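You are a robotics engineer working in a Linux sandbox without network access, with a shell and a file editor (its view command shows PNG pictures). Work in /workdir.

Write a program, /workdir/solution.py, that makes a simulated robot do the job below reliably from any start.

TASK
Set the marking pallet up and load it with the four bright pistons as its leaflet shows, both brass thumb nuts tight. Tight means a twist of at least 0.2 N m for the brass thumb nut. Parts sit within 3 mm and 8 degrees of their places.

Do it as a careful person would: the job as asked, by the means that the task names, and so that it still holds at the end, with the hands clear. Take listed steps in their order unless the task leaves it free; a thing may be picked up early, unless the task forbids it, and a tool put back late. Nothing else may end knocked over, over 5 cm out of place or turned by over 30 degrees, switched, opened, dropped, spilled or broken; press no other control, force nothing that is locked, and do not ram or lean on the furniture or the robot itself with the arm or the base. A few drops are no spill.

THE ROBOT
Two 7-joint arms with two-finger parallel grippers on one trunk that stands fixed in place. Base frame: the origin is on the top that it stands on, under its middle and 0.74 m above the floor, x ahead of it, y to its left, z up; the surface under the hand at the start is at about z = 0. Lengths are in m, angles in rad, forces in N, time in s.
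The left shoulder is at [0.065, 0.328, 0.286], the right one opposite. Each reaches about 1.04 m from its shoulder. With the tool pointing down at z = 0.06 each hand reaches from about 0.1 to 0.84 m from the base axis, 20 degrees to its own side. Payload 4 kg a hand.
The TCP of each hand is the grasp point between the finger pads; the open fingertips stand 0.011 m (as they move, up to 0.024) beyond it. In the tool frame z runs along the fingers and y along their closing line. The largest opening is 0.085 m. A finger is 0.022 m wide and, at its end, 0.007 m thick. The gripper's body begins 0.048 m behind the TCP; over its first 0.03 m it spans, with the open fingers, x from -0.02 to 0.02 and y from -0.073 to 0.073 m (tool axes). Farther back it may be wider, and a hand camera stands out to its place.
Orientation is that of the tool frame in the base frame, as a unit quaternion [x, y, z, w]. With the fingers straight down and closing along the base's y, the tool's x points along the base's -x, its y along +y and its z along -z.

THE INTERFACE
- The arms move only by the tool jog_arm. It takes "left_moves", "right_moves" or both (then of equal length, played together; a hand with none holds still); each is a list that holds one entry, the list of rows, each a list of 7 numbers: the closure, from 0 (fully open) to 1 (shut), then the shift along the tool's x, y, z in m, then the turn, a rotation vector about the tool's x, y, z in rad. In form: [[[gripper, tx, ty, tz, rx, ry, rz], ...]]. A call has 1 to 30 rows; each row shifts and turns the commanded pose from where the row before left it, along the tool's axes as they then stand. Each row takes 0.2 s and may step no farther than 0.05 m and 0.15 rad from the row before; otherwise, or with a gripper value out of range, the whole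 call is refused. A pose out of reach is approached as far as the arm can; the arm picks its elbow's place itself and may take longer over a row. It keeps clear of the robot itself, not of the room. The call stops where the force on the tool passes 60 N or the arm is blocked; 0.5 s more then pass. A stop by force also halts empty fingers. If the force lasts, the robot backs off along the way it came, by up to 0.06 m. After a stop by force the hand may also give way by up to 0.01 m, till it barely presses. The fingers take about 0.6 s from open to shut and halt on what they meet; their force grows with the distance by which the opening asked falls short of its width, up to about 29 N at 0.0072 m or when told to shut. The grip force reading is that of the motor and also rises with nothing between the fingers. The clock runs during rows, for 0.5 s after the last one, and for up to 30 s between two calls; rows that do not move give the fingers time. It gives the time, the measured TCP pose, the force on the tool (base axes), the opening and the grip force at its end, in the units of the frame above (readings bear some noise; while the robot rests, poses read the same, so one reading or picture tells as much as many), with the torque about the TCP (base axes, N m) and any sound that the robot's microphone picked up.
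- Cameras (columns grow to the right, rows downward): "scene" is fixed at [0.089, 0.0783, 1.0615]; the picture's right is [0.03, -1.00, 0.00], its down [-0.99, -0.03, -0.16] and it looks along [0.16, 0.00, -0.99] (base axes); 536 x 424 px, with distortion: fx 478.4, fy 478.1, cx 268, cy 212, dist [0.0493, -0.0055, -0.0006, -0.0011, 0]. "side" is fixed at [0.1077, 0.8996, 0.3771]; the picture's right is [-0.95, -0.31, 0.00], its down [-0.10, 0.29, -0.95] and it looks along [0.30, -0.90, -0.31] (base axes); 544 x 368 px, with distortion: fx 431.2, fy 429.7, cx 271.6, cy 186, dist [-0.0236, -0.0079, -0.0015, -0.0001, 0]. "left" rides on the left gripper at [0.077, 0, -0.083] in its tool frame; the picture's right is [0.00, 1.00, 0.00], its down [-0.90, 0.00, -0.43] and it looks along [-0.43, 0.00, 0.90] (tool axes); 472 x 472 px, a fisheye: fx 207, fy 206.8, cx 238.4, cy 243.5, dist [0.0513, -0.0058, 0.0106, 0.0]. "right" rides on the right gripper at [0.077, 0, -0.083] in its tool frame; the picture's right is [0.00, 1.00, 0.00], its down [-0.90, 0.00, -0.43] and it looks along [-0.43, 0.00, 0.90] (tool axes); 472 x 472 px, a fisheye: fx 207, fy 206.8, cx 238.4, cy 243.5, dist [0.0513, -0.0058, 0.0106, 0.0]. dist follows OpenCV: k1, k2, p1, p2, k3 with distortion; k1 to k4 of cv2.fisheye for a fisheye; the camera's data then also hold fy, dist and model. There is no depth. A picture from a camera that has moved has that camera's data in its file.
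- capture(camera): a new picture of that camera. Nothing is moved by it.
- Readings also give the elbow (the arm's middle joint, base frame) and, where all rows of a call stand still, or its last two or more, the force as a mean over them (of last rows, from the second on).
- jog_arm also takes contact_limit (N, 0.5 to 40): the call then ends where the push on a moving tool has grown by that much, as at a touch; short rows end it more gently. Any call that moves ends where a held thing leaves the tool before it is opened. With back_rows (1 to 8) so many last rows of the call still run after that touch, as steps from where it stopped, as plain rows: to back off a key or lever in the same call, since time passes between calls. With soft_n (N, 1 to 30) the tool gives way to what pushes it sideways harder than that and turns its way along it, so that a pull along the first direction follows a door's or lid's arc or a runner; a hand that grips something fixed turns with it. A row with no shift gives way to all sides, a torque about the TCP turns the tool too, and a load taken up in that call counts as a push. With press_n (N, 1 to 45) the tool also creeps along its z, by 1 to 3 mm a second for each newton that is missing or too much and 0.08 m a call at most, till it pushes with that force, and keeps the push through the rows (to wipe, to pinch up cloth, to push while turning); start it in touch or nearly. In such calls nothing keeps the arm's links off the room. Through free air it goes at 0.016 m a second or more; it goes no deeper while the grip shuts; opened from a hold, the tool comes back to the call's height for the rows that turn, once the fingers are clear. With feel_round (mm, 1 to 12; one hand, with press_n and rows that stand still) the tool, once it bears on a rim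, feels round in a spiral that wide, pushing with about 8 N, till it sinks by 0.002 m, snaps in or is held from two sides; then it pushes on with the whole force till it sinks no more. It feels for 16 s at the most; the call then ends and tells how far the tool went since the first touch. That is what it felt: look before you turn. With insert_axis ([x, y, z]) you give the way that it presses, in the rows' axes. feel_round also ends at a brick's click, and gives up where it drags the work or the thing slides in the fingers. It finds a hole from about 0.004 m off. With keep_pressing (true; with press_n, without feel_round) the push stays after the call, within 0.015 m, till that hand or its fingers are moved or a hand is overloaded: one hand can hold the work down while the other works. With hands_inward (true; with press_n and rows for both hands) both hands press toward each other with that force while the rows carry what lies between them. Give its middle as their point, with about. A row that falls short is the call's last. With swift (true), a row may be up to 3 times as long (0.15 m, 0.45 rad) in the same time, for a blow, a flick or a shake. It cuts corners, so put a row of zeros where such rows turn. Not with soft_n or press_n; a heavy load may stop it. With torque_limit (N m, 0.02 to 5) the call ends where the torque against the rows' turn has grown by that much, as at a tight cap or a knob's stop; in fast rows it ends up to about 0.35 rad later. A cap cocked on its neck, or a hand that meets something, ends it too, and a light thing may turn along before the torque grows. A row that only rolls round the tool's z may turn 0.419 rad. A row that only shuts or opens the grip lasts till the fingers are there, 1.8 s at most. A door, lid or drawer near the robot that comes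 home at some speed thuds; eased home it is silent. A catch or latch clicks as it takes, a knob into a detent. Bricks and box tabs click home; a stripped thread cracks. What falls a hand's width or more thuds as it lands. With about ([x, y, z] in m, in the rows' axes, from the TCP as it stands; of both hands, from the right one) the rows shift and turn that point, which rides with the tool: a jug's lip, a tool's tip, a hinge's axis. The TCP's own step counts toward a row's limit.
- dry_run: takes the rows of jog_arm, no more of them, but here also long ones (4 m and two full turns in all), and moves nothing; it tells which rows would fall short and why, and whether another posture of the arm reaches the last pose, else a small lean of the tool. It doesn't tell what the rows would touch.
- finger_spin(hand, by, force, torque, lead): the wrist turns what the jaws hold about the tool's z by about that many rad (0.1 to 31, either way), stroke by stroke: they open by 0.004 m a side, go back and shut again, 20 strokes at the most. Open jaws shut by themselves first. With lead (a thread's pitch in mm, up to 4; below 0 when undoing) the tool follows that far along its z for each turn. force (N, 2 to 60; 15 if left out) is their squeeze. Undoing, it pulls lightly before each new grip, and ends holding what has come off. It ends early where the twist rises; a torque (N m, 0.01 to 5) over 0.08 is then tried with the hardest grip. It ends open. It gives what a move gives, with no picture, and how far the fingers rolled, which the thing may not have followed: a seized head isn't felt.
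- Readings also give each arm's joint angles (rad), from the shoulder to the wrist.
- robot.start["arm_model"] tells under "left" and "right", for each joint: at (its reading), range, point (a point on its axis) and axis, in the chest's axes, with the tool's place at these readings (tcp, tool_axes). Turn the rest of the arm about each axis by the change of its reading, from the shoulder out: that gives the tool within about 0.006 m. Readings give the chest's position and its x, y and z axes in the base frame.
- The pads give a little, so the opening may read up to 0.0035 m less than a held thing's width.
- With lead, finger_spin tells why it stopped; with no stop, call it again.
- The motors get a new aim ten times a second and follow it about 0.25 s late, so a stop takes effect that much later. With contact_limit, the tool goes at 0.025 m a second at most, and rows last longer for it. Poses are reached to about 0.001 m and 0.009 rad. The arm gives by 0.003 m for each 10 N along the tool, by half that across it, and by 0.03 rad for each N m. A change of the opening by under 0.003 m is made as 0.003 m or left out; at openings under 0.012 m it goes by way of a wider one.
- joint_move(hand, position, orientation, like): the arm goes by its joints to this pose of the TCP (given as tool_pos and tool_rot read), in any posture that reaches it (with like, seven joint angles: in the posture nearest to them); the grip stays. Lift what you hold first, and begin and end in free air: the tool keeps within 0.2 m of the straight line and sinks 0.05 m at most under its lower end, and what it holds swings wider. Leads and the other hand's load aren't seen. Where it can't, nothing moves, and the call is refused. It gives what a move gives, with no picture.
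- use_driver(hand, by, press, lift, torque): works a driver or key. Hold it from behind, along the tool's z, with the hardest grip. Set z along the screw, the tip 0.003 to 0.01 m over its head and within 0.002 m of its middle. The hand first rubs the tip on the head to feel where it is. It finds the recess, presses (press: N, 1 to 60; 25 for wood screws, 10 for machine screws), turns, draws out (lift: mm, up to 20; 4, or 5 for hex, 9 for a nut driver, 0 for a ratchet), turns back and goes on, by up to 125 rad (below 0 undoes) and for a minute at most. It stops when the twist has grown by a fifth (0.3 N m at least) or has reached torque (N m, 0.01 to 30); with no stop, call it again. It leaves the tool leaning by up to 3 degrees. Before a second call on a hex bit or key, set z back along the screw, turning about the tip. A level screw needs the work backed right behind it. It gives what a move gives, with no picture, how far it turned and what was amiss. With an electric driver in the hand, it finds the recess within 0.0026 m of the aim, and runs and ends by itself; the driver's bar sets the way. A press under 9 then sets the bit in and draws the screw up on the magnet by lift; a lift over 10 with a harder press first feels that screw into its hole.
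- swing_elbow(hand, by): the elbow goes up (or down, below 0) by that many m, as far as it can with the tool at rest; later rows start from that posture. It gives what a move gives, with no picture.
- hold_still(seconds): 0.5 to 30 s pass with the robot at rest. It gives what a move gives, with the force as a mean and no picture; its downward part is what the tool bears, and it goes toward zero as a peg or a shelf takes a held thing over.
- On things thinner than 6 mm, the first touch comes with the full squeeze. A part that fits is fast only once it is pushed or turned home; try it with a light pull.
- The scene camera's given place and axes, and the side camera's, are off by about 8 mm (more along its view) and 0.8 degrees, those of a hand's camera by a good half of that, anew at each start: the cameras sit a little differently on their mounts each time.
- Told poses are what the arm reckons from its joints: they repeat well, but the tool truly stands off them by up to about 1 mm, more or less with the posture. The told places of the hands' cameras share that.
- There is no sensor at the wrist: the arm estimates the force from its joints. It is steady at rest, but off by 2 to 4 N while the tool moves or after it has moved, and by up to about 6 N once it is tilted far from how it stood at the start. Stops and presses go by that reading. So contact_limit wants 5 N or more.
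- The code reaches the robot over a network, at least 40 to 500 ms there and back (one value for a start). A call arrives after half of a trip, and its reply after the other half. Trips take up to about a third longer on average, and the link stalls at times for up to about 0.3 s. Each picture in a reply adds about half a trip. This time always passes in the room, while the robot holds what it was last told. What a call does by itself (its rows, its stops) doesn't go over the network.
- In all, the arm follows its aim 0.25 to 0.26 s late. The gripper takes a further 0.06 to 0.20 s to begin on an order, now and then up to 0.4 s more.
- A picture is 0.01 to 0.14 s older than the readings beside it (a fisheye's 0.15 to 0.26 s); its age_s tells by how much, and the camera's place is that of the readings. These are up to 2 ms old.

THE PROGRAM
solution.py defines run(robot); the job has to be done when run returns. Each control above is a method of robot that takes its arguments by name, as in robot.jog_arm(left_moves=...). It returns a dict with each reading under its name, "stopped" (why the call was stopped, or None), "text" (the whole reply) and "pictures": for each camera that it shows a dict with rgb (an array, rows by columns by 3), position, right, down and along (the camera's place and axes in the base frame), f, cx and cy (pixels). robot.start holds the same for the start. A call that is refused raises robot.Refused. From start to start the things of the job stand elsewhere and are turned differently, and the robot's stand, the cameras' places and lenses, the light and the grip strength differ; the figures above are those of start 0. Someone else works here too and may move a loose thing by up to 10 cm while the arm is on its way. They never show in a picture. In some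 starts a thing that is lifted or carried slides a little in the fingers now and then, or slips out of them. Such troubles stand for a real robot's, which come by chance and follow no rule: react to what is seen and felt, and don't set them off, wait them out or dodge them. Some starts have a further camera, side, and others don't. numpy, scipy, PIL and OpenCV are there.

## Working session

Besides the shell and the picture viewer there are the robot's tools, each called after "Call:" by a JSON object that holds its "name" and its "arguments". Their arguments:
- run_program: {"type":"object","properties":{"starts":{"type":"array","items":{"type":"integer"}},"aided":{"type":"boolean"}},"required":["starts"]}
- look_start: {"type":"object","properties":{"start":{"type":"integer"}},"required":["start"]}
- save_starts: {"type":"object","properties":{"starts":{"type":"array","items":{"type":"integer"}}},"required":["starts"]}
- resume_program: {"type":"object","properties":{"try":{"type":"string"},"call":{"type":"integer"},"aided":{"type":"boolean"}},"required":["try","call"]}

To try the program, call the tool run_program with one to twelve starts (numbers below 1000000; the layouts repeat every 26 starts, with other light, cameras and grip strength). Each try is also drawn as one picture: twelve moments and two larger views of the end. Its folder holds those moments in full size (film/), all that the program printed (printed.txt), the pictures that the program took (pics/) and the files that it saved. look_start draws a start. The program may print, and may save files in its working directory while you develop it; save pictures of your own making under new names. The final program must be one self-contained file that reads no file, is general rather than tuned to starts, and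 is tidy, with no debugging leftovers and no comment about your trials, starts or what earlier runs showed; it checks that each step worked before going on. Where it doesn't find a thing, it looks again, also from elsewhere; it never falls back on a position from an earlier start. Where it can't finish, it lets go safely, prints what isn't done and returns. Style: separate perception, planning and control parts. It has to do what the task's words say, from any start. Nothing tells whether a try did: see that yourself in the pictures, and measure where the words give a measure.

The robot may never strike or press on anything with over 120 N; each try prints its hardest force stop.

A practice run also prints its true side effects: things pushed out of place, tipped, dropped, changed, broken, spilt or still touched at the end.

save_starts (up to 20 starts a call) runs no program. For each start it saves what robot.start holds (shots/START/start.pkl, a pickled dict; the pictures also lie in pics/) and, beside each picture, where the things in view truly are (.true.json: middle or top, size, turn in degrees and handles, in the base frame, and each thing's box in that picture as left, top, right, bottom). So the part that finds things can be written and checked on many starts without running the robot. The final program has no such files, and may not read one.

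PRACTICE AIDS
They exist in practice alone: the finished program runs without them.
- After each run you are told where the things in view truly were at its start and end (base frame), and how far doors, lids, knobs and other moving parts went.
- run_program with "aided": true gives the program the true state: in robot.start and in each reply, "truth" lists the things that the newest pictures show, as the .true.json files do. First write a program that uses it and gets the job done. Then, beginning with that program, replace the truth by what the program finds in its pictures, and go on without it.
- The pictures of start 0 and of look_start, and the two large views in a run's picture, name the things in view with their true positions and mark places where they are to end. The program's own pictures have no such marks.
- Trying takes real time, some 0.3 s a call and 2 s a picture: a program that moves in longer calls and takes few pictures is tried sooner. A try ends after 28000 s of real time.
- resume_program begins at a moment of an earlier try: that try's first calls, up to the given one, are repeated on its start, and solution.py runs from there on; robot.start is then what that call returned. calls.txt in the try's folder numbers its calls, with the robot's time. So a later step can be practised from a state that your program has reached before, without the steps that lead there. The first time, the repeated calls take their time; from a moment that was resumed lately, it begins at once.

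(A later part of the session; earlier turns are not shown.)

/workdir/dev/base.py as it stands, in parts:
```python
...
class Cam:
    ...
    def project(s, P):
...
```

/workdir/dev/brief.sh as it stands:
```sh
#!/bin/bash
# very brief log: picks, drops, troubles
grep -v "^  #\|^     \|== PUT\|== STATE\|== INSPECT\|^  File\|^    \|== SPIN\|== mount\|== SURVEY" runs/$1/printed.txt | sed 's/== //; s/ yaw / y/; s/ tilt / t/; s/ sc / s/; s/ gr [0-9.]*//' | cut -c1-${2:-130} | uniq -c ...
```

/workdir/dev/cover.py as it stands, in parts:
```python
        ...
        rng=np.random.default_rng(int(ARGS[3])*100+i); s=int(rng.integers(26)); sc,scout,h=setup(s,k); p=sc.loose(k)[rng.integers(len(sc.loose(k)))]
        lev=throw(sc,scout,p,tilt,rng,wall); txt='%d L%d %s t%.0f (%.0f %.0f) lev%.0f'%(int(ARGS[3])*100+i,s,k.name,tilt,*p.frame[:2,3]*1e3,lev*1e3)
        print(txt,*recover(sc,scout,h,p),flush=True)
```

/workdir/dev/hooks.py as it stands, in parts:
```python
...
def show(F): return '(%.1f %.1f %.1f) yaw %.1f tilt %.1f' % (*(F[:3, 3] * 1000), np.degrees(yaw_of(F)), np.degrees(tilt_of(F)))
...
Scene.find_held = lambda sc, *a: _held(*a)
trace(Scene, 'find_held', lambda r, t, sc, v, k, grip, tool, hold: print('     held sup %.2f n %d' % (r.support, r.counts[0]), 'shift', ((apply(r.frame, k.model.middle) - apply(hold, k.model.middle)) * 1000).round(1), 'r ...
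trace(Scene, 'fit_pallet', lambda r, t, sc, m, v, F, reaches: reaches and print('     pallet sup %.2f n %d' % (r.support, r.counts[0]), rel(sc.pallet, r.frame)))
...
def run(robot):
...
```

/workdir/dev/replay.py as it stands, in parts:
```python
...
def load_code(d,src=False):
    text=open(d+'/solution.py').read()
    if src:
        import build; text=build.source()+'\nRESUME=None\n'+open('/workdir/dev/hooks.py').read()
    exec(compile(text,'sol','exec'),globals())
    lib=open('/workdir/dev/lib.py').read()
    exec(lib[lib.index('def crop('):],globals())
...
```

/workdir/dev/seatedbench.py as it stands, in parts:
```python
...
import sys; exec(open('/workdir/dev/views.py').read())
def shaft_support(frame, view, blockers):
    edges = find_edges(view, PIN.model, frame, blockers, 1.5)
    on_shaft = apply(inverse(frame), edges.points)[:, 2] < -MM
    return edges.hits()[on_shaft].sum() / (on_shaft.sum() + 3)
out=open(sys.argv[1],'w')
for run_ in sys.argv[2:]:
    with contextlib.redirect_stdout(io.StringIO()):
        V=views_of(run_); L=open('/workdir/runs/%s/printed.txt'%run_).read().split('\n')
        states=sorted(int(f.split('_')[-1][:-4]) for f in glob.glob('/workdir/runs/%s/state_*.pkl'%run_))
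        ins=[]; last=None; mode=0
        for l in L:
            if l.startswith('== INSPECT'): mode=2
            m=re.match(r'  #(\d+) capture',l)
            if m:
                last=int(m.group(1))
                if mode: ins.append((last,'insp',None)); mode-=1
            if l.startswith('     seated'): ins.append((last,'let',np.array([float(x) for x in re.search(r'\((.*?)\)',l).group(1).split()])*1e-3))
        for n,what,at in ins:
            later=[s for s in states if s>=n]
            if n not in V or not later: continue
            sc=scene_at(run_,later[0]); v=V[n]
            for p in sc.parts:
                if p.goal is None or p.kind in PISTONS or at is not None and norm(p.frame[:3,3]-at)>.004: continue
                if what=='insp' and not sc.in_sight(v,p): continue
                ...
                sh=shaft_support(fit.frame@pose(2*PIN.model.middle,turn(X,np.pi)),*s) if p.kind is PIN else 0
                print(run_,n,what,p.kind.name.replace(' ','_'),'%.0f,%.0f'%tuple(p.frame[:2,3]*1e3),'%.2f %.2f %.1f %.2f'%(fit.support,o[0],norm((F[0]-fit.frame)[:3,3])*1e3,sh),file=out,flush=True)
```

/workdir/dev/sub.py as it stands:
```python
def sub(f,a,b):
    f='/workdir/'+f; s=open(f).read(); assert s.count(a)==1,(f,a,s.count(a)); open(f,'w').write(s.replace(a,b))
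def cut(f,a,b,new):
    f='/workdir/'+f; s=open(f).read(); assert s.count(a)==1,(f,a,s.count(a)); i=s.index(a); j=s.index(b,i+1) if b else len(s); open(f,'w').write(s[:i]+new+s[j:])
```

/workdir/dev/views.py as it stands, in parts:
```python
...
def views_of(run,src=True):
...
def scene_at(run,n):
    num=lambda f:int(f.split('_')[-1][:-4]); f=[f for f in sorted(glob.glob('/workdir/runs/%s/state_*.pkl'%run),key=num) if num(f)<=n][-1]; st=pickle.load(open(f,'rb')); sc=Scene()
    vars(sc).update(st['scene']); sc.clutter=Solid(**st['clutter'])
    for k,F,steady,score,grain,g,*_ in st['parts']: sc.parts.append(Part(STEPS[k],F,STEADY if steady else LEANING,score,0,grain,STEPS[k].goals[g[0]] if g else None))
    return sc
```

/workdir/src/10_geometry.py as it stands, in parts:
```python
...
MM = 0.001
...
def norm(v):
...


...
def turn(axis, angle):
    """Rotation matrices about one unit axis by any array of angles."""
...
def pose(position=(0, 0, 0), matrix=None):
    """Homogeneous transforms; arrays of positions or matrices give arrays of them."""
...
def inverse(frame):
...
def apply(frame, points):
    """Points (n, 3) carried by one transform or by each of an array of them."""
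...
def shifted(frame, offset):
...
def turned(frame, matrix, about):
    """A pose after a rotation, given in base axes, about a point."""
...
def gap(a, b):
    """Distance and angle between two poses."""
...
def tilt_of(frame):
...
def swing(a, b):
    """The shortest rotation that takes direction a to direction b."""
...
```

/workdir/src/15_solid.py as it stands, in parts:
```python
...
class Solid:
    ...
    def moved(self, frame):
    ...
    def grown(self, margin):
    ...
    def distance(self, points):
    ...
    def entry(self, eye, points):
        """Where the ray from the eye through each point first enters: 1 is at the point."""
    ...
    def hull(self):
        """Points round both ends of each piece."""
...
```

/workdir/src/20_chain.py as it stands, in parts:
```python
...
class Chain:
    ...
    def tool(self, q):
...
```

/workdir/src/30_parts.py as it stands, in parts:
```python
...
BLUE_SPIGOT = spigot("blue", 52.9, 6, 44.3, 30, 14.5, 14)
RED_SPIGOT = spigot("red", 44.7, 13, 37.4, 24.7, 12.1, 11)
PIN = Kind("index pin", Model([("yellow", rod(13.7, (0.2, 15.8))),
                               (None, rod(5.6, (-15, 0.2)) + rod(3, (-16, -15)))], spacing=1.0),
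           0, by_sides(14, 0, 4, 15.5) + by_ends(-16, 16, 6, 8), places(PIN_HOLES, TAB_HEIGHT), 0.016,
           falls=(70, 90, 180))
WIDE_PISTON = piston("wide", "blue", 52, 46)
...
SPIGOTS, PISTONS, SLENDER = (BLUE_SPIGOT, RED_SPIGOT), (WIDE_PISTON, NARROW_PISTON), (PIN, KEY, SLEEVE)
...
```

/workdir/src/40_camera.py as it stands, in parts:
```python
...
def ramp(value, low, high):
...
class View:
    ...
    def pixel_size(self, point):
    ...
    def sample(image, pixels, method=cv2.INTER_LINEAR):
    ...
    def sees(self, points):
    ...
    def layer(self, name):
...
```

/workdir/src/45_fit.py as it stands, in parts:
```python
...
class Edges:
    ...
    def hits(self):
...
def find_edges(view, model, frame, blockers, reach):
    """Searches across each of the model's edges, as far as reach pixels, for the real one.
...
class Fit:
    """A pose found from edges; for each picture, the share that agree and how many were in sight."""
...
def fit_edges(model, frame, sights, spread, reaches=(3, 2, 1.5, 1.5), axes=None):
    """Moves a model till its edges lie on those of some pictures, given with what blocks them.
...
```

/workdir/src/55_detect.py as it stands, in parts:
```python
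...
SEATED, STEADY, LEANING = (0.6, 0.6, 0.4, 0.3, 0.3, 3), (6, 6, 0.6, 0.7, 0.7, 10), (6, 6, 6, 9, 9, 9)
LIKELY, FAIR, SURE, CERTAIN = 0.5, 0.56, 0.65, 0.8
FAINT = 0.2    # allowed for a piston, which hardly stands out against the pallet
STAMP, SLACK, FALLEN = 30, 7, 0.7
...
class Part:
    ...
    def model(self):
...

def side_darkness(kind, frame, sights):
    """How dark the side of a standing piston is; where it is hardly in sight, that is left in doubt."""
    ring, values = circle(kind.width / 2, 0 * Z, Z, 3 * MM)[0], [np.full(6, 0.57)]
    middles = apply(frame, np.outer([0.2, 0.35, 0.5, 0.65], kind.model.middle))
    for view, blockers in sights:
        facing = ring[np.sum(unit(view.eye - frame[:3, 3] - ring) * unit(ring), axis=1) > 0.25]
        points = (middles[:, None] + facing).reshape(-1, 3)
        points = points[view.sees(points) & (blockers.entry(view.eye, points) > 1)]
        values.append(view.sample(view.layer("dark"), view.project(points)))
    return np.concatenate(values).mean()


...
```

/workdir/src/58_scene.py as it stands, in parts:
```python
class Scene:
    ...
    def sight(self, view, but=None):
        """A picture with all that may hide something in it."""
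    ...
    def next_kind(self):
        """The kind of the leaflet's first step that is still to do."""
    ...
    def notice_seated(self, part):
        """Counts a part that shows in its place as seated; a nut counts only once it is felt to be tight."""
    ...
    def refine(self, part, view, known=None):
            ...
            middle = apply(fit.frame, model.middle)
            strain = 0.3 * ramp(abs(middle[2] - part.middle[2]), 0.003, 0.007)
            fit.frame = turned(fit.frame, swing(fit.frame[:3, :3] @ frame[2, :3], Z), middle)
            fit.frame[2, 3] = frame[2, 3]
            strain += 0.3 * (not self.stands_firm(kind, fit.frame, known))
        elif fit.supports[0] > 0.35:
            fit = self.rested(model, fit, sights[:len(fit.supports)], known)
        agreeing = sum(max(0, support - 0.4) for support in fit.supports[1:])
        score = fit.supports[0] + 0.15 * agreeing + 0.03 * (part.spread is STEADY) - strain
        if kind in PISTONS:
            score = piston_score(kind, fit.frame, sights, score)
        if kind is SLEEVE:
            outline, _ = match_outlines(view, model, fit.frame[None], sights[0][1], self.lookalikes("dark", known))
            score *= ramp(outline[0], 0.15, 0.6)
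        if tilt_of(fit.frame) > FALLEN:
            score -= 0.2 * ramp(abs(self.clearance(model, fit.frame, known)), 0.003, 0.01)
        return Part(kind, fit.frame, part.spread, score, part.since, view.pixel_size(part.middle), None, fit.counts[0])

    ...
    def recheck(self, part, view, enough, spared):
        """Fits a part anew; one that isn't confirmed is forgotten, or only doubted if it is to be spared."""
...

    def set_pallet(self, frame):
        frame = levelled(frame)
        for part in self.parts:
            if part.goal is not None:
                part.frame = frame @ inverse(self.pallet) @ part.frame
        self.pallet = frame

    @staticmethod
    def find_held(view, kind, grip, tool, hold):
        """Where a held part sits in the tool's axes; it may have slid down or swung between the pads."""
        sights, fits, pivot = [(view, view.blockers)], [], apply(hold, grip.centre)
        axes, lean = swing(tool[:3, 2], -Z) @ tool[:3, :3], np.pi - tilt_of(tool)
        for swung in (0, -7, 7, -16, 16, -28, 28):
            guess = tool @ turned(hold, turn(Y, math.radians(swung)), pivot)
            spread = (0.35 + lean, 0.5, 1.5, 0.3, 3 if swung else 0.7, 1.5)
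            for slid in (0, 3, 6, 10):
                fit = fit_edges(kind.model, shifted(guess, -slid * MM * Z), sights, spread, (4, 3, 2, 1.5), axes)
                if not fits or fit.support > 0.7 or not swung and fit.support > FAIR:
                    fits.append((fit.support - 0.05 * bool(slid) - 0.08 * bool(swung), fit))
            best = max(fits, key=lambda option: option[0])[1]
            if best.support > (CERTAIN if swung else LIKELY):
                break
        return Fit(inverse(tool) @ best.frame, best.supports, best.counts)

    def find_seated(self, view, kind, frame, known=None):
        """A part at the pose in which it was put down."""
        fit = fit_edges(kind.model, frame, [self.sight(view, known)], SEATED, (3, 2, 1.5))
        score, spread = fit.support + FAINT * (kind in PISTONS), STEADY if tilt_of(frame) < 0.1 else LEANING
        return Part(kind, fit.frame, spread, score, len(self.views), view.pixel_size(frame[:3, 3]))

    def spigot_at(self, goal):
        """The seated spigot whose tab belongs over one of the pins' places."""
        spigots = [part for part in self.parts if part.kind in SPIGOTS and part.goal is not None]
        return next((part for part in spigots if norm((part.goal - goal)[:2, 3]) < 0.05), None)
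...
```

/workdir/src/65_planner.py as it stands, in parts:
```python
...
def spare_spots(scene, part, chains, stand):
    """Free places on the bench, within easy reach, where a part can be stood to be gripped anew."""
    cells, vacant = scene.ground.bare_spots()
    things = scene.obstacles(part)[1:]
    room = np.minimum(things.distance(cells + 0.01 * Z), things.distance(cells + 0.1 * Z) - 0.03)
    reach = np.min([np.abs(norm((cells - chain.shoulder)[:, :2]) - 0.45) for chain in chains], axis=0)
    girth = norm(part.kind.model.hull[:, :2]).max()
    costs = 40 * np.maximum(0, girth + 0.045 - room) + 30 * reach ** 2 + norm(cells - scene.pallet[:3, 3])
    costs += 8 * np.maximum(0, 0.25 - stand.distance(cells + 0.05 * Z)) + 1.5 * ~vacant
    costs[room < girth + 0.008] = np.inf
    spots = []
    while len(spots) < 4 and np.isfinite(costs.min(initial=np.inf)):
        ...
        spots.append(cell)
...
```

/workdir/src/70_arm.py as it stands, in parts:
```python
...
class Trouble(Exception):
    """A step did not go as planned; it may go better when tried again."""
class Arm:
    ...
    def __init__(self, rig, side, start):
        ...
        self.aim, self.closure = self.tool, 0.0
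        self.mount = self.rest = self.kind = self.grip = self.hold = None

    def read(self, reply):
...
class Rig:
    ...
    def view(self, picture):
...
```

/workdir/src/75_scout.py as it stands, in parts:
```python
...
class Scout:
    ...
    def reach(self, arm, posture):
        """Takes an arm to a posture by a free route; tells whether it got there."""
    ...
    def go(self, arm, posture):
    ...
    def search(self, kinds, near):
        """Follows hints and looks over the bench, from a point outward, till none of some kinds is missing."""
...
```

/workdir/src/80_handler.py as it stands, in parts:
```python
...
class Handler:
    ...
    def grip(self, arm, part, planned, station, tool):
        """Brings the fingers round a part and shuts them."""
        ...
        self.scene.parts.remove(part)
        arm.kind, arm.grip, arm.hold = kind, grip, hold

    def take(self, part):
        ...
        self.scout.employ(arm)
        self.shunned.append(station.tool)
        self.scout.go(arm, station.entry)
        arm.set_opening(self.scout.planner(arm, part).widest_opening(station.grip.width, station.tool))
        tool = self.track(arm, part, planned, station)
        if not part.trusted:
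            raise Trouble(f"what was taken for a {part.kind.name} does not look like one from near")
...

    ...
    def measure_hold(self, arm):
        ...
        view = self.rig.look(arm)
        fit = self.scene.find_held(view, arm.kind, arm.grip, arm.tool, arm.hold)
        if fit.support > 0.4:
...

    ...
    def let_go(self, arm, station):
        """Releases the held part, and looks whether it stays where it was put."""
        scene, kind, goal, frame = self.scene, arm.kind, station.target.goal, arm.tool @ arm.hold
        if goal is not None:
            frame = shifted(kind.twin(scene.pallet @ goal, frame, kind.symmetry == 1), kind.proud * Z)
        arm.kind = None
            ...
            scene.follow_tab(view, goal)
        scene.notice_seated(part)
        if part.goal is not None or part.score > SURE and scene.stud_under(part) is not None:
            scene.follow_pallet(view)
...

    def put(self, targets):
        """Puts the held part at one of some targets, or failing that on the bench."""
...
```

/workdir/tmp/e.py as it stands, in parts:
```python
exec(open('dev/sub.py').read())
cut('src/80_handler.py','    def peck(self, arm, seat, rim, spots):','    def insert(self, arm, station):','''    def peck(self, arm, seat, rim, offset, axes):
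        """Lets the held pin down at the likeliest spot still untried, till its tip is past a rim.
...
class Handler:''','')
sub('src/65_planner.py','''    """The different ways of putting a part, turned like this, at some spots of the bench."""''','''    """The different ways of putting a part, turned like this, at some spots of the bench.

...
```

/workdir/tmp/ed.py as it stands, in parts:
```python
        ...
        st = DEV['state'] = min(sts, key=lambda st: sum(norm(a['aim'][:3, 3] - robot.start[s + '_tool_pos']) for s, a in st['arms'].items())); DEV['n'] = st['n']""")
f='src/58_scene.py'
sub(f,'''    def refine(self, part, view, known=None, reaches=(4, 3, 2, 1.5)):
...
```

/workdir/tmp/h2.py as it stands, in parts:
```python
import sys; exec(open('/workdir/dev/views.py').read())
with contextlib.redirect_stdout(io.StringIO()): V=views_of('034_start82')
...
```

View /workdir/tmp/p.png

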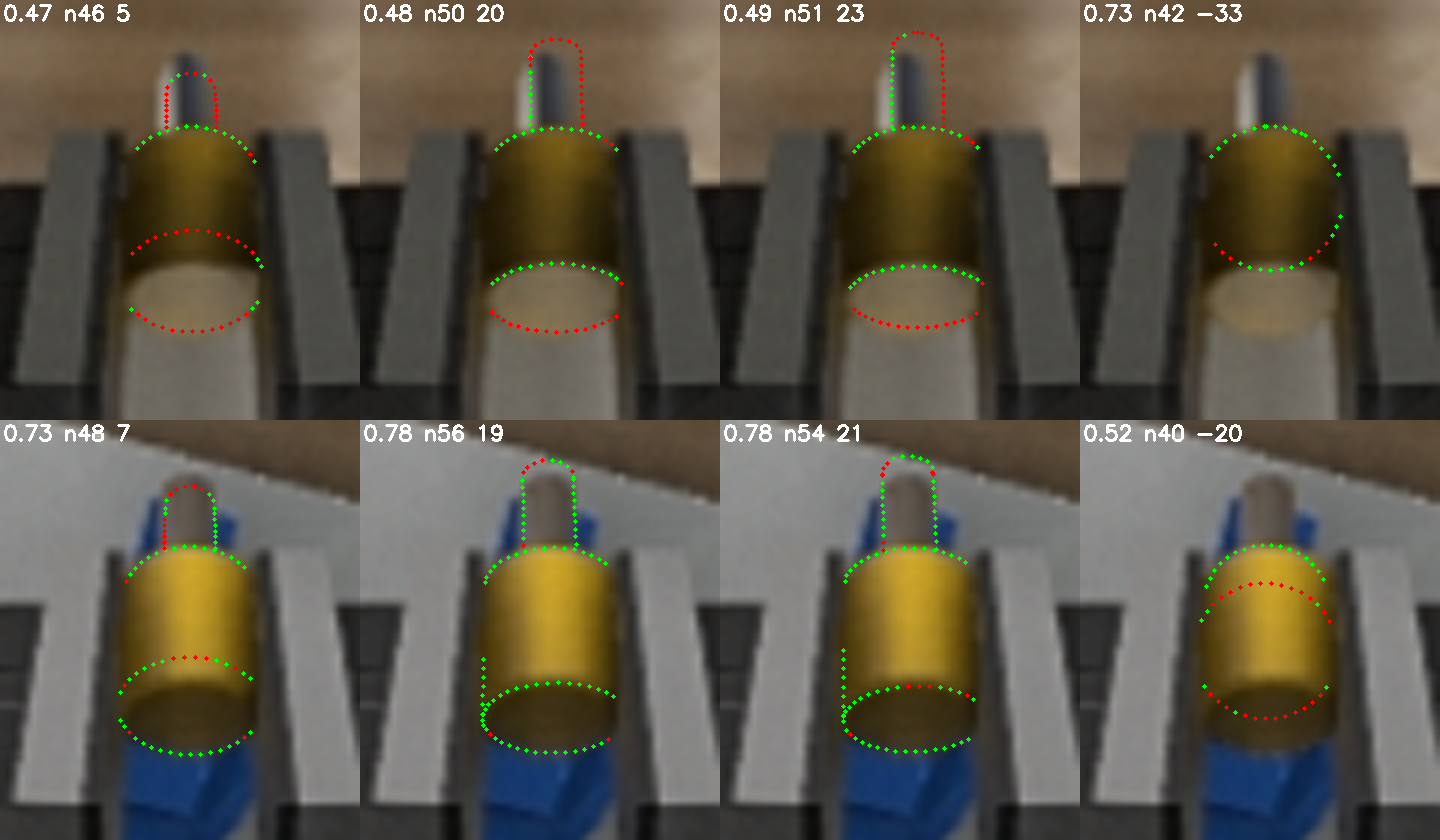

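```bash
cd /workdir && python3 - <<'EOF'
exec(open('dev/sub.py').read())
s=open('src/58_scene.py').read()
a=s.index('    @staticmethod\n    def find_held'); b=s.index('    def find_seated')
s=s[:a]+'''    @staticmethod
    def find_held(view, kind, tool, hold, gripped, pivot):
        """Where a held part sits in the tool's axes; since it was gripped it may have slid or swung between the pads."""
        sights, fits = [(view, view.blockers)], []
        axes, lean = swing(tool[:3, 2], -Z) @ tool[:3, :3], np.pi - tilt_of(tool)
        for swung in (0, -7, 7, -16, 16, -28, 28):
            guesses = [turned(gripped, turn(Y, math.radians(swung)), pivot)] if swung else [hold, gripped]
            spread = (0.35 + lean, 0.5, 1.5, 0.3, 3 if swung else 0.7, 1.5)
            for guess, slid in itertools.product(guesses, (0, 3, 6, 10)):
                fit = fit_edges(kind.model, shifted(tool @ guess, -slid * MM * Z), sights, spread, (4, 3, 2, 1.5), axes)
                if not fits or fit.support > (0.7 if swung else FAIR):
                    doubt = 0.05 * bool(slid) + 0.04 * bool(swung) + 0.35 * gap(fit.frame, tool @ gripped)[1]
                    fits.append((fit.support - doubt, fit))
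            merit, best = max(fits, key=lambda option: option[0])
            if merit > (SURE if swung else LIKELY):
                break
        return Fit(inverse(tool) @ best.frame, best.supports, best.counts)

'''+s[b:]
open('src/58_scene.py','w').write(s)
sub('src/80_handler.py','self.scene.find_held(view, arm.kind, arm.grip, arm.tool, arm.hold)','self.scene.find_held(view, arm.kind, arm.tool, arm.hold, arm.gripped, apply(arm.gripped, arm.grip.centre))')
sub('src/80_handler.py','arm.kind, arm.grip, arm.hold = kind, grip, hold','arm.kind, arm.grip, arm.hold, arm.gripped = kind, grip, hold, hold')
sub('src/70_arm.py','self.grip = self.hold = None','self.grip = self.hold = self.gripped = None')
sub('dev/hooks.py','lambda r, t, sc, v, k, grip, tool, hold:','lambda r, t, sc, v, k, tool, hold, *a:')
sub('src/55_detect.py','def side_darkness(','''def shaft_support(frame, view, blockers):
    """How plainly the edges of a pin's shaft show."""
    edges = find_edges(view, PIN.model, frame, blockers, 1.5)
    on_shaft = apply(inverse(frame), edges.points)[:, 2] < -MM
    return edges.hits()[on_shaft].sum() / (on_shaft.sum() + 3)


def wrong_end(kind, frame, view, blockers):
    """How plainly a pin's shaft or a spigot's stub shows at the end where this pose has none."""
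    flipped = frame @ pose(2 * kind.model.middle, turn(X, np.pi))
    if kind is PIN:
        own, other = (shaft_support(either, view, blockers) for either in (frame, flipped))
        return ramp(other - max(own, LIKELY), 0, 0.14)
    if kind not in SPIGOTS or tilt_of(frame) > FALLEN:
        return 0.0
    points = apply(flipped, kind.model.paints[1][1].grown(-3 * MM).hull()[0])
    clear = view.sees(points) & (blockers.entry(view.eye, points) > 1)
    clear &= np.isfinite(kind.model.blob.moved(frame).grown(-2 * MM).entry(view.eye, points))
    bare = 1 - view.sample(view.layer(kind.model.colour), view.project(points))
    return ramp(np.sum(bare * clear) / len(points), 0.25, 0.55)


def side_darkness(''')
sub('src/58_scene.py','''        score = fit.supports[0] + 0.15 * agreeing + 0.03 * (part.spread is STEADY) - strain
''','''        strain += 0.3 * wrong_end(kind, fit.frame, *sights[0])
        score = fit.supports[0] + 0.15 * agreeing + 0.03 * (part.spread is STEADY) - strain
''')
EOF
sed -n 68,76p src/15_solid.py
cat > dev/blem.py <<'EOF'
"""python3 dev/blem.py out run...: wrong_end of spigots and pins as believed"""
import sys; exec(open('/workdir/dev/views.py').read())
out=open(sys.argv[1],'w')
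for run_ in sys.argv[2:]:
    with contextlib.redirect_stdout(io.StringIO()):
        V=views_of(run_)
        states=sorted(int(f.split('_')[-1][:-4]) for f in glob.glob('/workdir/runs/%s/state_*.pkl'%run_))
        for n,v in V.items():
            if n<states[0]: continue
            sc=scene_at(run_,n)
            if sc.next_kind() not in (BLUE_SPIGOT,RED_SPIGOT,PIN,WIDE_PISTON): continue
            for p in sc.parts:
                if p.kind not in (BLUE_SPIGOT,RED_SPIGOT,PIN) or v.pixel_size(p.middle)>1.3e-3 or not v.sees(p.middle): continue
                s=sc.sight(v,p)
                if s[1].entry(v.eye,p.middle)<1: continue
                fit=fit_edges(p.kind.model,p.frame,[s],p.spread,(4,3,2,1.5))
                if fit.support<.6: continue
                print(run_,n,p.kind.name.replace(' ','_'),'%.0f,%.0f'%tuple(p.frame[:2,3]*1e3),'%.0f %d %.2f %.2f'%(np.degrees(tilt_of(p.frame)),p.goal is not None,v.pixel_size(p.middle)*1e3,fit.support),'%.2f'%wrong_end(p.kind,fit.frame,*s),'%.0f %.0f'%tuple(v.project(p.middle)),file=out,flush=True)
EOF
export OMP_NUM_THREADS=1 OPENBLAS_NUM_THREADS=1
python3 dev/blem.py tmp/b1 034_start100 034_start82 034_start75 031_start68 031_start72 030_start62 030_start64 029_start52 028_start34 > /dev/null &
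python3 dev/blem.py tmp/b2 034_start76 034_start99 031_start69 031_start74 030_start63 030_start66 029_start55 028_start36 028_start37 >/dev/null; wait
cat > tmp/b.py <<'EOF'
import numpy as np, collections
R=[l.split() for f in ('tmp/b1','tmp/b2') for l in open(f)]; print(len(R))
G=collections.defaultdict(list)
for r in R: G[r[0],r[2],tuple(round(int(x)/8) for x in r[3].split(',')),round(float(r[4])/30),r[5]].append(r)
for k,rs in G.items():
    bad=[r for r in rs if float(r[8])>.2]
    if bad: print(k[0],k[1],rs[0][3],'tilt',rs[0][4],'seated',k[4],'%d/%d'%(len(bad),len(rs)),' '.join('%s:%s'%(r[1],r[8]) for r in bad[:8]))
EOF
python3 tmp/b.py
```

```text
    def hull(self):
        """Points round both ends of each piece."""
        angle = np.arange(16) * np.pi / 8
        ring = np.stack([np.cos(angle), np.sin(angle)], axis=-1)
        ring = np.where(self.round[:, None, None], ring, ring / np.abs(ring).max(axis=1)[:, None])
        ends = [np.concatenate([ring, np.full((len(self), 16, 1), end)], axis=-1) for end in (-1, 1)]
        local = np.concatenate(ends, axis=1) * self.half[:, None]
        return local @ np.swapaxes(self.axes, 1, 2) + self.centre[:, None]

3863
034_start100 blue_spigot 213,117 tilt 22 seated 0 2/2 91:1.00 94:1.00
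034_start82 index_pin 523,468 tilt 70 seated 0 1/11 90:0.33
034_start82 blue_spigot 397,227 tilt 0 seated 1 1/54 400:1.00
034_start82 red_spigot 400,307 tilt 0 seated 1 1/43 190:1.00
034_start82 red_spigot 318,231 tilt 0 seated 1 1/36 228:1.00
034_start82 index_pin 441,306 tilt 0 seated 1 23/24 208:1.00 211:1.00 216:1.00 243:1.00 287:1.00 298:1.00 301:1.00 314:0.97
034_start75 red_spigot 326,12 tilt 0 seated 1 1/19 174:1.00
031_start68 index_pin 378,239 tilt 0 seated 1 1/7 273:0.27
031_start72 blue_spigot 398,16 tilt 0 seated 1 1/44 168:1.00
030_start62 index_pin 295,320 tilt 0 seated 1 1/6 259:0.28
030_start64 blue_spigot 344,262 tilt 0 seated 1 1/25 90:1.00
030_start64 index_pin 390,340 tilt 0 seated 1 1/49 150:0.76
029_start52 blue_spigot 379,25 tilt 0 seated 1 1/10 263:1.00
029_start52 red_spigot 299,27 tilt 0 seated 1 1/13 266:1.00
030_start66 blue_spigot 381,526 tilt 0 seated 1 1/19 237:1.00
030_start66 red_spigot 300,532 tilt 0 seated 1 1/22 240:1.00
028_start36 index_pin 458,311 tilt 0 seated 1 1/79 301:0.33
028_start36 index_pin 295,319 tilt 0 seated 1 1/70 1571:0.55
```

```bash
cd /workdir && python3 - <<'EOF'
exec(open('dev/sub.py').read())
sub('src/55_detect.py','if kind not in SPIGOTS or tilt_of(frame) > FALLEN:','if kind not in SPIGOTS or apply(inverse(frame), view.eye)[2] < 0:')
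sub('src/58_scene.py','''        fit = fit_edges(kind.model, frame, [self.sight(view, known)], SEATED, (3, 2, 1.5))
        score, spread = fit.support + FAINT * (kind in PISTONS), STEADY if tilt_of(frame) < 0.1 else LEANING
''','''        sight, spread = self.sight(view, known), STEADY if tilt_of(frame) < 0.1 else LEANING
        fit = fit_edges(kind.model, frame, [sight], SEATED, (3, 2, 1.5))
        score = fit.support + FAINT * (kind in PISTONS) - 0.3 * wrong_end(kind, fit.frame, *sight)
''')
sub('src/80_handler.py','''        scene.notice_seated(part)
        if part.goal is not None or part.score''','''        if kind is not PIN or part.score > CERTAIN:
            scene.notice_seated(part)
        if part.goal is not None or part.score''')
sub('src/80_handler.py','''        """Releases the held part, and looks whether it stays where it was put."""''','''        """Releases the held part, and looks whether it stays where it was put.

        A pin that lies on its tab looks much like one that stands in it, so in doubt it is identified afresh.
        """''')
EOF
cat > dev/letgo.py <<'EOF'
"""python3 dev/letgo.py out run...: the let-go check of seated pins"""
import sys; exec(open('/workdir/dev/views.py').read())
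out=open(sys.argv[1],'w')
for run_ in sys.argv[2:]:
    with contextlib.redirect_stdout(io.StringIO()):
        V=views_of(run_); L=open('/workdir/runs/%s/printed.txt'%run_).read().split('\n')
        states=sorted(int(f.split('_')[-1][:-4]) for f in glob.glob('/workdir/runs/%s/state_*.pkl'%run_))
        for l in L:
            m=re.match(r'  #(\d+) capture',l)
            if m: n=int(m.group(1))
            if not l.startswith('     seated index pin') or 'vs goal d' not in l: continue
            at=np.array([float(x) for x in re.search(r'\((.*?)\)',l).group(1).split()])*1e-3
            later=[s for s in states if s>=n]
            if n not in V or not later: continue
            sc=scene_at(run_,later[0]); v=V[n]
            old=[p for p in sc.parts if p.kind is PIN and norm(p.frame[:3,3]-at)<.02]
            for p in old: sc.parts.remove(p)
            goal=min(PIN.goals,key=lambda g:norm((sc.pallet@g)[:3,3]-at)); sc.begun={PIN}
            p=sc.find_seated(v,PIN,sc.pallet@goal); sc.parts.append(p); s0=p.score; t=time.time()
            if s0<.86:
                sc.views.append(v); sc.recheck(p,v,np.inf,False)
            print(run_,n,'was',bool(old and old[0].goal is not None),'%.2f'%s0,'->',p in sc.parts,p.goal is not None,'%.2f tilt %.0f %.1fs'%(p.score,np.degrees(tilt_of(p.frame)),time.time()-t),file=out,flush=True)
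EOF
export OMP_NUM_THREADS=1 OPENBLAS_NUM_THREADS=1
python3 dev/letgo.py tmp/b1 034_start82 034_start75 031_start68 031_start72 030_start62 030_start64 029_start52 028_start34 029_start53 029_start59 023_start2 023_start5 > /dev/null &
python3 dev/letgo.py tmp/b2 034_start76 034_start99 031_start69 031_start74 030_start63 030_start66 029_start55 028_start36 028_start37 029_start60 030_start67 023_start18 023_start25 >/dev/null; wait; cat tmp/b1 tmp/b2 | wc -l; cat tmp/b1 tmp/b2 | awk '$5<0.86' | awk '{n++; if ($4=="True" && $8=="True") k++; else print} END {print n,k}'; cat tmp/b1 tmp/b2 | grep "start82"
```

```text
93
034_start82 195 was True 0.52 -> True False 0.69 tilt 53 0.3s
034_start82 376 was True 0.58 -> True False 0.68 tilt 45 0.4s
031_start72 221 was False 0.00 -> False False 0.00 tilt 0 0.1s
030_start64 213 was True 0.42 -> True False 0.89 tilt 45 0.5s
023_start5 214 was True 0.64 -> True False 0.73 tilt 0 0.3s
034_start76 201 was True 0.72 -> True False 0.69 tilt 45 0.3s
031_start74 217 was False 0.07 -> False False 0.07 tilt 0 0.1s
030_start67 155 was True 0.85 -> True False 0.80 tilt 0 0.3s
39 31
034_start82 195 was True 0.52 -> True False 0.69 tilt 53 0.3s
034_start82 216 was True 0.73 -> True True 0.78 tilt 0 0.3s
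034_start82 236 was True 0.92 -> True False 0.92 tilt 0 0.0s
034_start82 376 was True 0.58 -> True False 0.68 tilt 45 0.4s
```

```bash
cd /workdir && cat tmp/b1 tmp/b2 | awk '{print $5}' | sort -n | head -20 | tr '\n' ' '; python3 - <<'EOF'
exec(open('dev/sub.py').read())
sub('src/80_handler.py','if kind is not PIN or part.score > CERTAIN:','if kind is not PIN or part.score > 0.7:')
sub('src/65_planner.py','''    costs += 8 * np.maximum(0, 0.25 - stand.distance(cells + 0.05 * Z)) + 1.5 * ~vacant
''','''    costs += 8 * np.maximum(0, 0.25 - stand.distance(cells + 0.05 * Z)) + 4 * ramp(cells[:, 0], 0.15, 0.05) + 1.5 * ~vacant
''')
sub('src/80_handler.py','''        self.shunned.append(station.tool)
        self.scout.go(arm, station.entry)
''','''        self.shunned.append(station.tool)
        if not self.scout.reach(arm, station.entry):
            self.shunned += [station.tool] * 3
            raise Trouble(f"found no way for the arm to the {part.kind.name}")
''')
EOF
cat src/56_ground.py; cat dev/rs.py; sed -n 1,30p dev/resurvey.py
```

```text
0.00 0.07 0.42 0.52 0.58 0.64 0.65 0.65 0.66 0.66 0.66 0.69 0.70 0.71 0.72 0.72 0.73 0.73 0.74 0.74 class Ground:
    """Where the bench has been seen bare, where it still was when last seen, and where something unknown stands."""

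    PITCH, LEVELS = 0.01, np.array([0.004, 0.025, 0.05, 0.08])

    def __init__(self):
        x, y = np.arange(-0.04, 0.75, self.PITCH), np.arange(-0.6, 1.15, self.PITCH)
        self.cells = np.stack(np.meshgrid(x, y, self.LEVELS, indexing="ij"), axis=-1)
        self.spots = self.cells[:, :, 0] * [1, 1, 0]
        self.bare = np.zeros(self.cells.shape[:3], bool)
        self.filled = np.zeros(self.cells.shape[:3], int)
        self.vacant, self.searched = np.zeros((2,) + self.cells.shape[:2], bool)

    def note(self, view, known):
        """Wood frees all that lies before it; anything else that isn't known may fill it."""
        explained = view.covered_by(known.grown(4 * MM))
        wood = cv2.blur(view.layer("wood"), (3, 3))
        pixels = view.project(self.cells)
        usable = (view.sample(view.unblocked(), pixels) > 0.99) & (view.pixel_size(self.cells) < 2.6 * MM)
        usable &= unit(view.eye - self.cells)[..., 2] > 0.35
        wooden = usable & (view.sample(wood, pixels) > 0.5)
        strange = usable & (view.sample(np.maximum(wood, explained), pixels) < 0.2)
        self.bare |= wooden
        self.filled += strange
        self.vacant = (self.vacant | wooden[..., 0]) & ~strange[..., 0]
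        inner = cv2.erode(view.unblocked(), np.ones((41, 41)), borderValue=0)
        near = usable[..., 1] & (view.pixel_size(self.spots) < 1.9 * MM) & (view.sample(inner, pixels[..., 1, :]) > 0.99)
        near[near] = known.entry(view.eye, self.cells[..., 1, :][near]) > 0.9
        self.searched |= near

    def clutter(self, bench_end, known):
        """Upright blocks round the things that were seen but are none of the known ones."""
        solid = (self.filled > 0) & ~self.bare
        foot = solid[..., 0] & (self.spots[..., 1] < bench_end - 0.03) & (self.spots[..., 0] > 0.02)
        foot[foot] = known.distance(self.cells[..., 0, :][foot]) > 0.02
        foot = ndimage.binary_opening(foot, np.ones((2, 2)))
        heights = np.append(0, self.LEVELS + 0.02)[np.cumprod(solid, axis=-1).sum(axis=-1)] * foot
        blocks = []
        for i, j in np.unique(np.argwhere(foot) // 4, axis=0) * 4:
            tile = np.s_[i:i + 4, j:j + 4]
            points = self.spots[tile][foot[tile]]
            low, high = points.min(axis=0) - self.PITCH / 2, points.max(axis=0) + self.PITCH / 2
            high[2] = np.percentile(heights[tile][foot[tile]], 75)
            blocks.append(piece((low + high) / 2, (high - low) / 2))
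        return joined(blocks)

    def bare_spots(self):
        """The spots amid bare bench, and which of them still were so when last seen."""
        bare, vacant = (ndimage.binary_erosion(cells, iterations=3) for cells in (self.bare[..., 0], self.vacant))
        return self.spots[bare], vacant[bare]

    def next_search(self, wanted, near):
        """The middle of the best patch that is wanted and not yet searched; it then counts as searched."""
        unseen = ndimage.gaussian_filter((wanted & ~self.searched).astype(float), 0.06 / self.PITCH)
        if unseen.max() < 0.05:
            return None
        worth = unseen * np.exp(-norm(self.spots - near) / 0.15) * (unseen >= 0.05)
        spot = self.spots[np.unravel_index(np.argmax(worth), worth.shape)]
        self.searched |= norm(self.spots - spot) < 0.08
        return spot
import re,sys
for f in ('tmp/r1','tmp/r2'):
  for l in open(f):
    m=re.search(r'sc ([\d.]+).*?err \[(.*?)\].*tilt (\S+)',l)
    if 'views' in l: print(l.strip()[:170])
    elif m:
        e=[abs(float(x)) for x in m.group(2).split()]
        if max(e[:2])>2.6 or e[2]>1.5 or float(m.group(1))<.72 or abs(float(m.group(3)))>8: print(l.rstrip()[:140])
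    elif not re.search(r'(key|thumb nut) .*sc (0\.[89]|1\.)',l): print(l.rstrip()[:140])
"""python3 dev/resurvey.py run...: feeds the survey's pictures of a run to the current perception"""
import sys; exec(open('/workdir/dev/views.py').read())
from tools_truth import truth
for run_ in sys.argv[1:]:
    with contextlib.redirect_stdout(io.StringIO()):
        V=views_of(run_); d='/workdir/runs/'+run_
        n0=int(sorted(glob.glob(d+'/state_*.pkl'))[0][-7:-4]); old=scene_at(run_,n0)
        log=load_log(d); st=decode(log[0][2])
        class R: start=st
        rig=Rig(R); first=[rig.view(p) for p in st['pictures'].values()]
        sc=Scene(); t=time.process_time(); sc.read_layout(first); sc.pallet=old.pallet
        vs=[v for n,v in V.items() if n<=n0]
        sc.read_layout(first+vs[:5])
        for v in vs: sc.update(v)
    print(run_,len(vs),'views %.0f s'%(time.process_time()-t),'kit',show(sc.kit),'missing',[k.name for k in STEPS if sc.missing(k)],'leads',[(c,p.round(3)) for c,p in sc.leads])
    compare(sc.parts,truth(int(run_.split('start')[1])%26))
```

```bash
cd /workdir && bash dev/brief.sh 034_start82 200 | head -70
```

```text
PICK blue spigot (255.5 560.3 20.0) y-1.0 t0.0 s1.02 S left cost 0.6 pitch 0 grip 0 goal 1.8s
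PICK blue spigot (325.1 463.1 20.1) y-0.0 t0.3 s0.90 L left cost 0.9 pitch 0 grip 0 goal 0.3s
PICK red spigot (142.2 436.1 11.0) y-164.6 t11.9 s1.02 L left cost 2.7 pitch 22 grip 0 goal 5.0s
PICK red spigot (181.8 325.1 10.0) y-97.5 t0.0 s0.96 S right cost 2.1 pitch 0 grip 0 goal 5.2s
PICK index pin (348.9 623.2 16.0) y-0.9 t0.0 s1.12 S left cost 0.7 pitch 0 grip 0 goal 3.4s
the index pin slipped out of the fingers
PICK index pin (452.4 334.1 34.0) y7.7 t0.0 s0.68 S left cost 0.5 pitch 0 grip 0 goal 0.7s
the index pin is not where it was seen
PICK index pin (452.3 332.8 18.0) y-0.0 t0.0 s0.99 S left cost 1.2 pitch 0 grip 0 goal 2.0s
PICK index pin (176.4 520.3 16.0) y-0.6 t0.0 s1.06 S left cost 1.4 pitch 8 grip 0 goal 4.0s
PICK index pin (290.7 642.2 16.0) y2.1 t0.0 s1.03 S left cost 1.2 pitch 8 grip 0 goal 2.6s
PICK index pin (523.3 468.3 7.8) y88.2 t70.0 s0.93 S left cost 9.0 pitch 90 grip 0 STAGE70 46.1s
PICK index pin (556.5 555.9 6.9) y179.9 t89.5 s0.79 L left cost 6.9 pitch 50 grip 0 goal 1.1s
the index pin is not where it was seen
PICK index pin (557.7 570.9 6.4) y1.2 t76.0 s0.69 L left cost 5.6 pitch 60 grip 0 goal 1.3s
the index pin is not where it was seen
PICK index pin (556.8 555.6 7.9) y-179.0 t93.9 s0.85 L left cost 7.3 pitch 60 grip 0 goal 0.9s
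the index pin slipped out of the fingers
PICK index pin (558.2 568.5 6.9) y85.8 t89.4 s0.82 L left cost 8.0 pitch 90 grip 0 STAGE89 39.9s
PICK index pin (490.2 132.8 7.5) y179.5 t92.1 s0.85 L left cost 6.9 pitch 40 grip 0 goal 1.0s
the fingers did not shut on the index pin
PICK index pin (490.9 132.0 6.8) y-179.7 t91.8 s0.95 L left cost 7.3 pitch 50 grip 0 goal 0.6s
the index pin is not where it was seen
PICK index pin (490.2 204.8 6.8) y-175.9 t90.0 s0.92 S left cost 6.8 pitch 40 grip 0 goal 1.0s
PICK index pin (490.2 143.3 14.7) y-3.2 t1.0 s0.92 S left cost 1.2 pitch 15 grip 0 goal 1.8s
PICK wide piston (247.8 104.4 -0.0) y-62.1 t0.0 s1.09 S bore 4.0 left cost 0.4 pitch 8 grip 0 goal 1.2s
PICK wide piston (111.0 -71.4 0.0) y21.4 t0.0 s0.96 S bore 1.3 left cost 0.5 pitch 8 grip 0 goal 0.7s
the wide piston slipped out of the fingers
PICK wide piston (138.7 -30.5 25.7) y-127.2 t90.0 s1.03 S bore 0.0 left cost 9.2 pitch 110 grip 0 STAGE90 139.5s
PICK wide piston (256.7 -83.6 25.4) y148.5 t89.2 s1.16 L bore 0.0 left cost 6.1 pitch 40 grip 0 STAGE0 7.4s
PICK wide piston (289.6 -50.9 -0.9) y-43.9 t0.1 s1.05 S bore 2.1 left cost 0.4 pitch 8 grip 0 goal 0.6s
PICK narrow piston (132.2 213.1 -0.0) y-32.0 t0.0 s1.11 S bore 6.8 left cost 2.7 pitch 30 grip 0 goal 5.7s
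PICK narrow piston (158.6 29.1 0.0) y74.0 t0.0 s0.97 S bore 9.5 left cost 0.5 pitch 8 grip 0 goal 0.6s
PICK key (459.7 443.6 20.0) y90.8 t0.0 s1.04 S left cost 0.7 pitch 0 grip 0 goal 1.4s
PICK spacer sleeve (438.2 570.8 20.0) y0.6 t0.0 s1.03 S left cost 0.3 pitch 0 grip 0 goal 1.1s
PICK spacer sleeve (438.3 522.6 20.0) y1.6 t0.0 s1.07 S left cost 0.3 pitch 0 grip 0 goal 0.6s
PICK mask plate (428.1 -18.5 0.0) y104.4 t0.0 s1.04 S left cost 0.5 pitch 0 grip 0 goal 0.8s
PICK thumb nut (486.3 514.2 20.0) y-2.6 t0.0 s0.95 S left cost 0.6 pitch 0 grip 0 goal 0.8s
TWIST 0.280
PICK thumb nut (486.4 570.1 20.0) y-5.1 t0.0 s0.81 S left cost 0.7 pitch 0 grip 0 goal 0.6s
TWIST 0.260
The pallet is set up and loaded; both nuts are tight.
real 1655 s cpu 394 s calls 723
```

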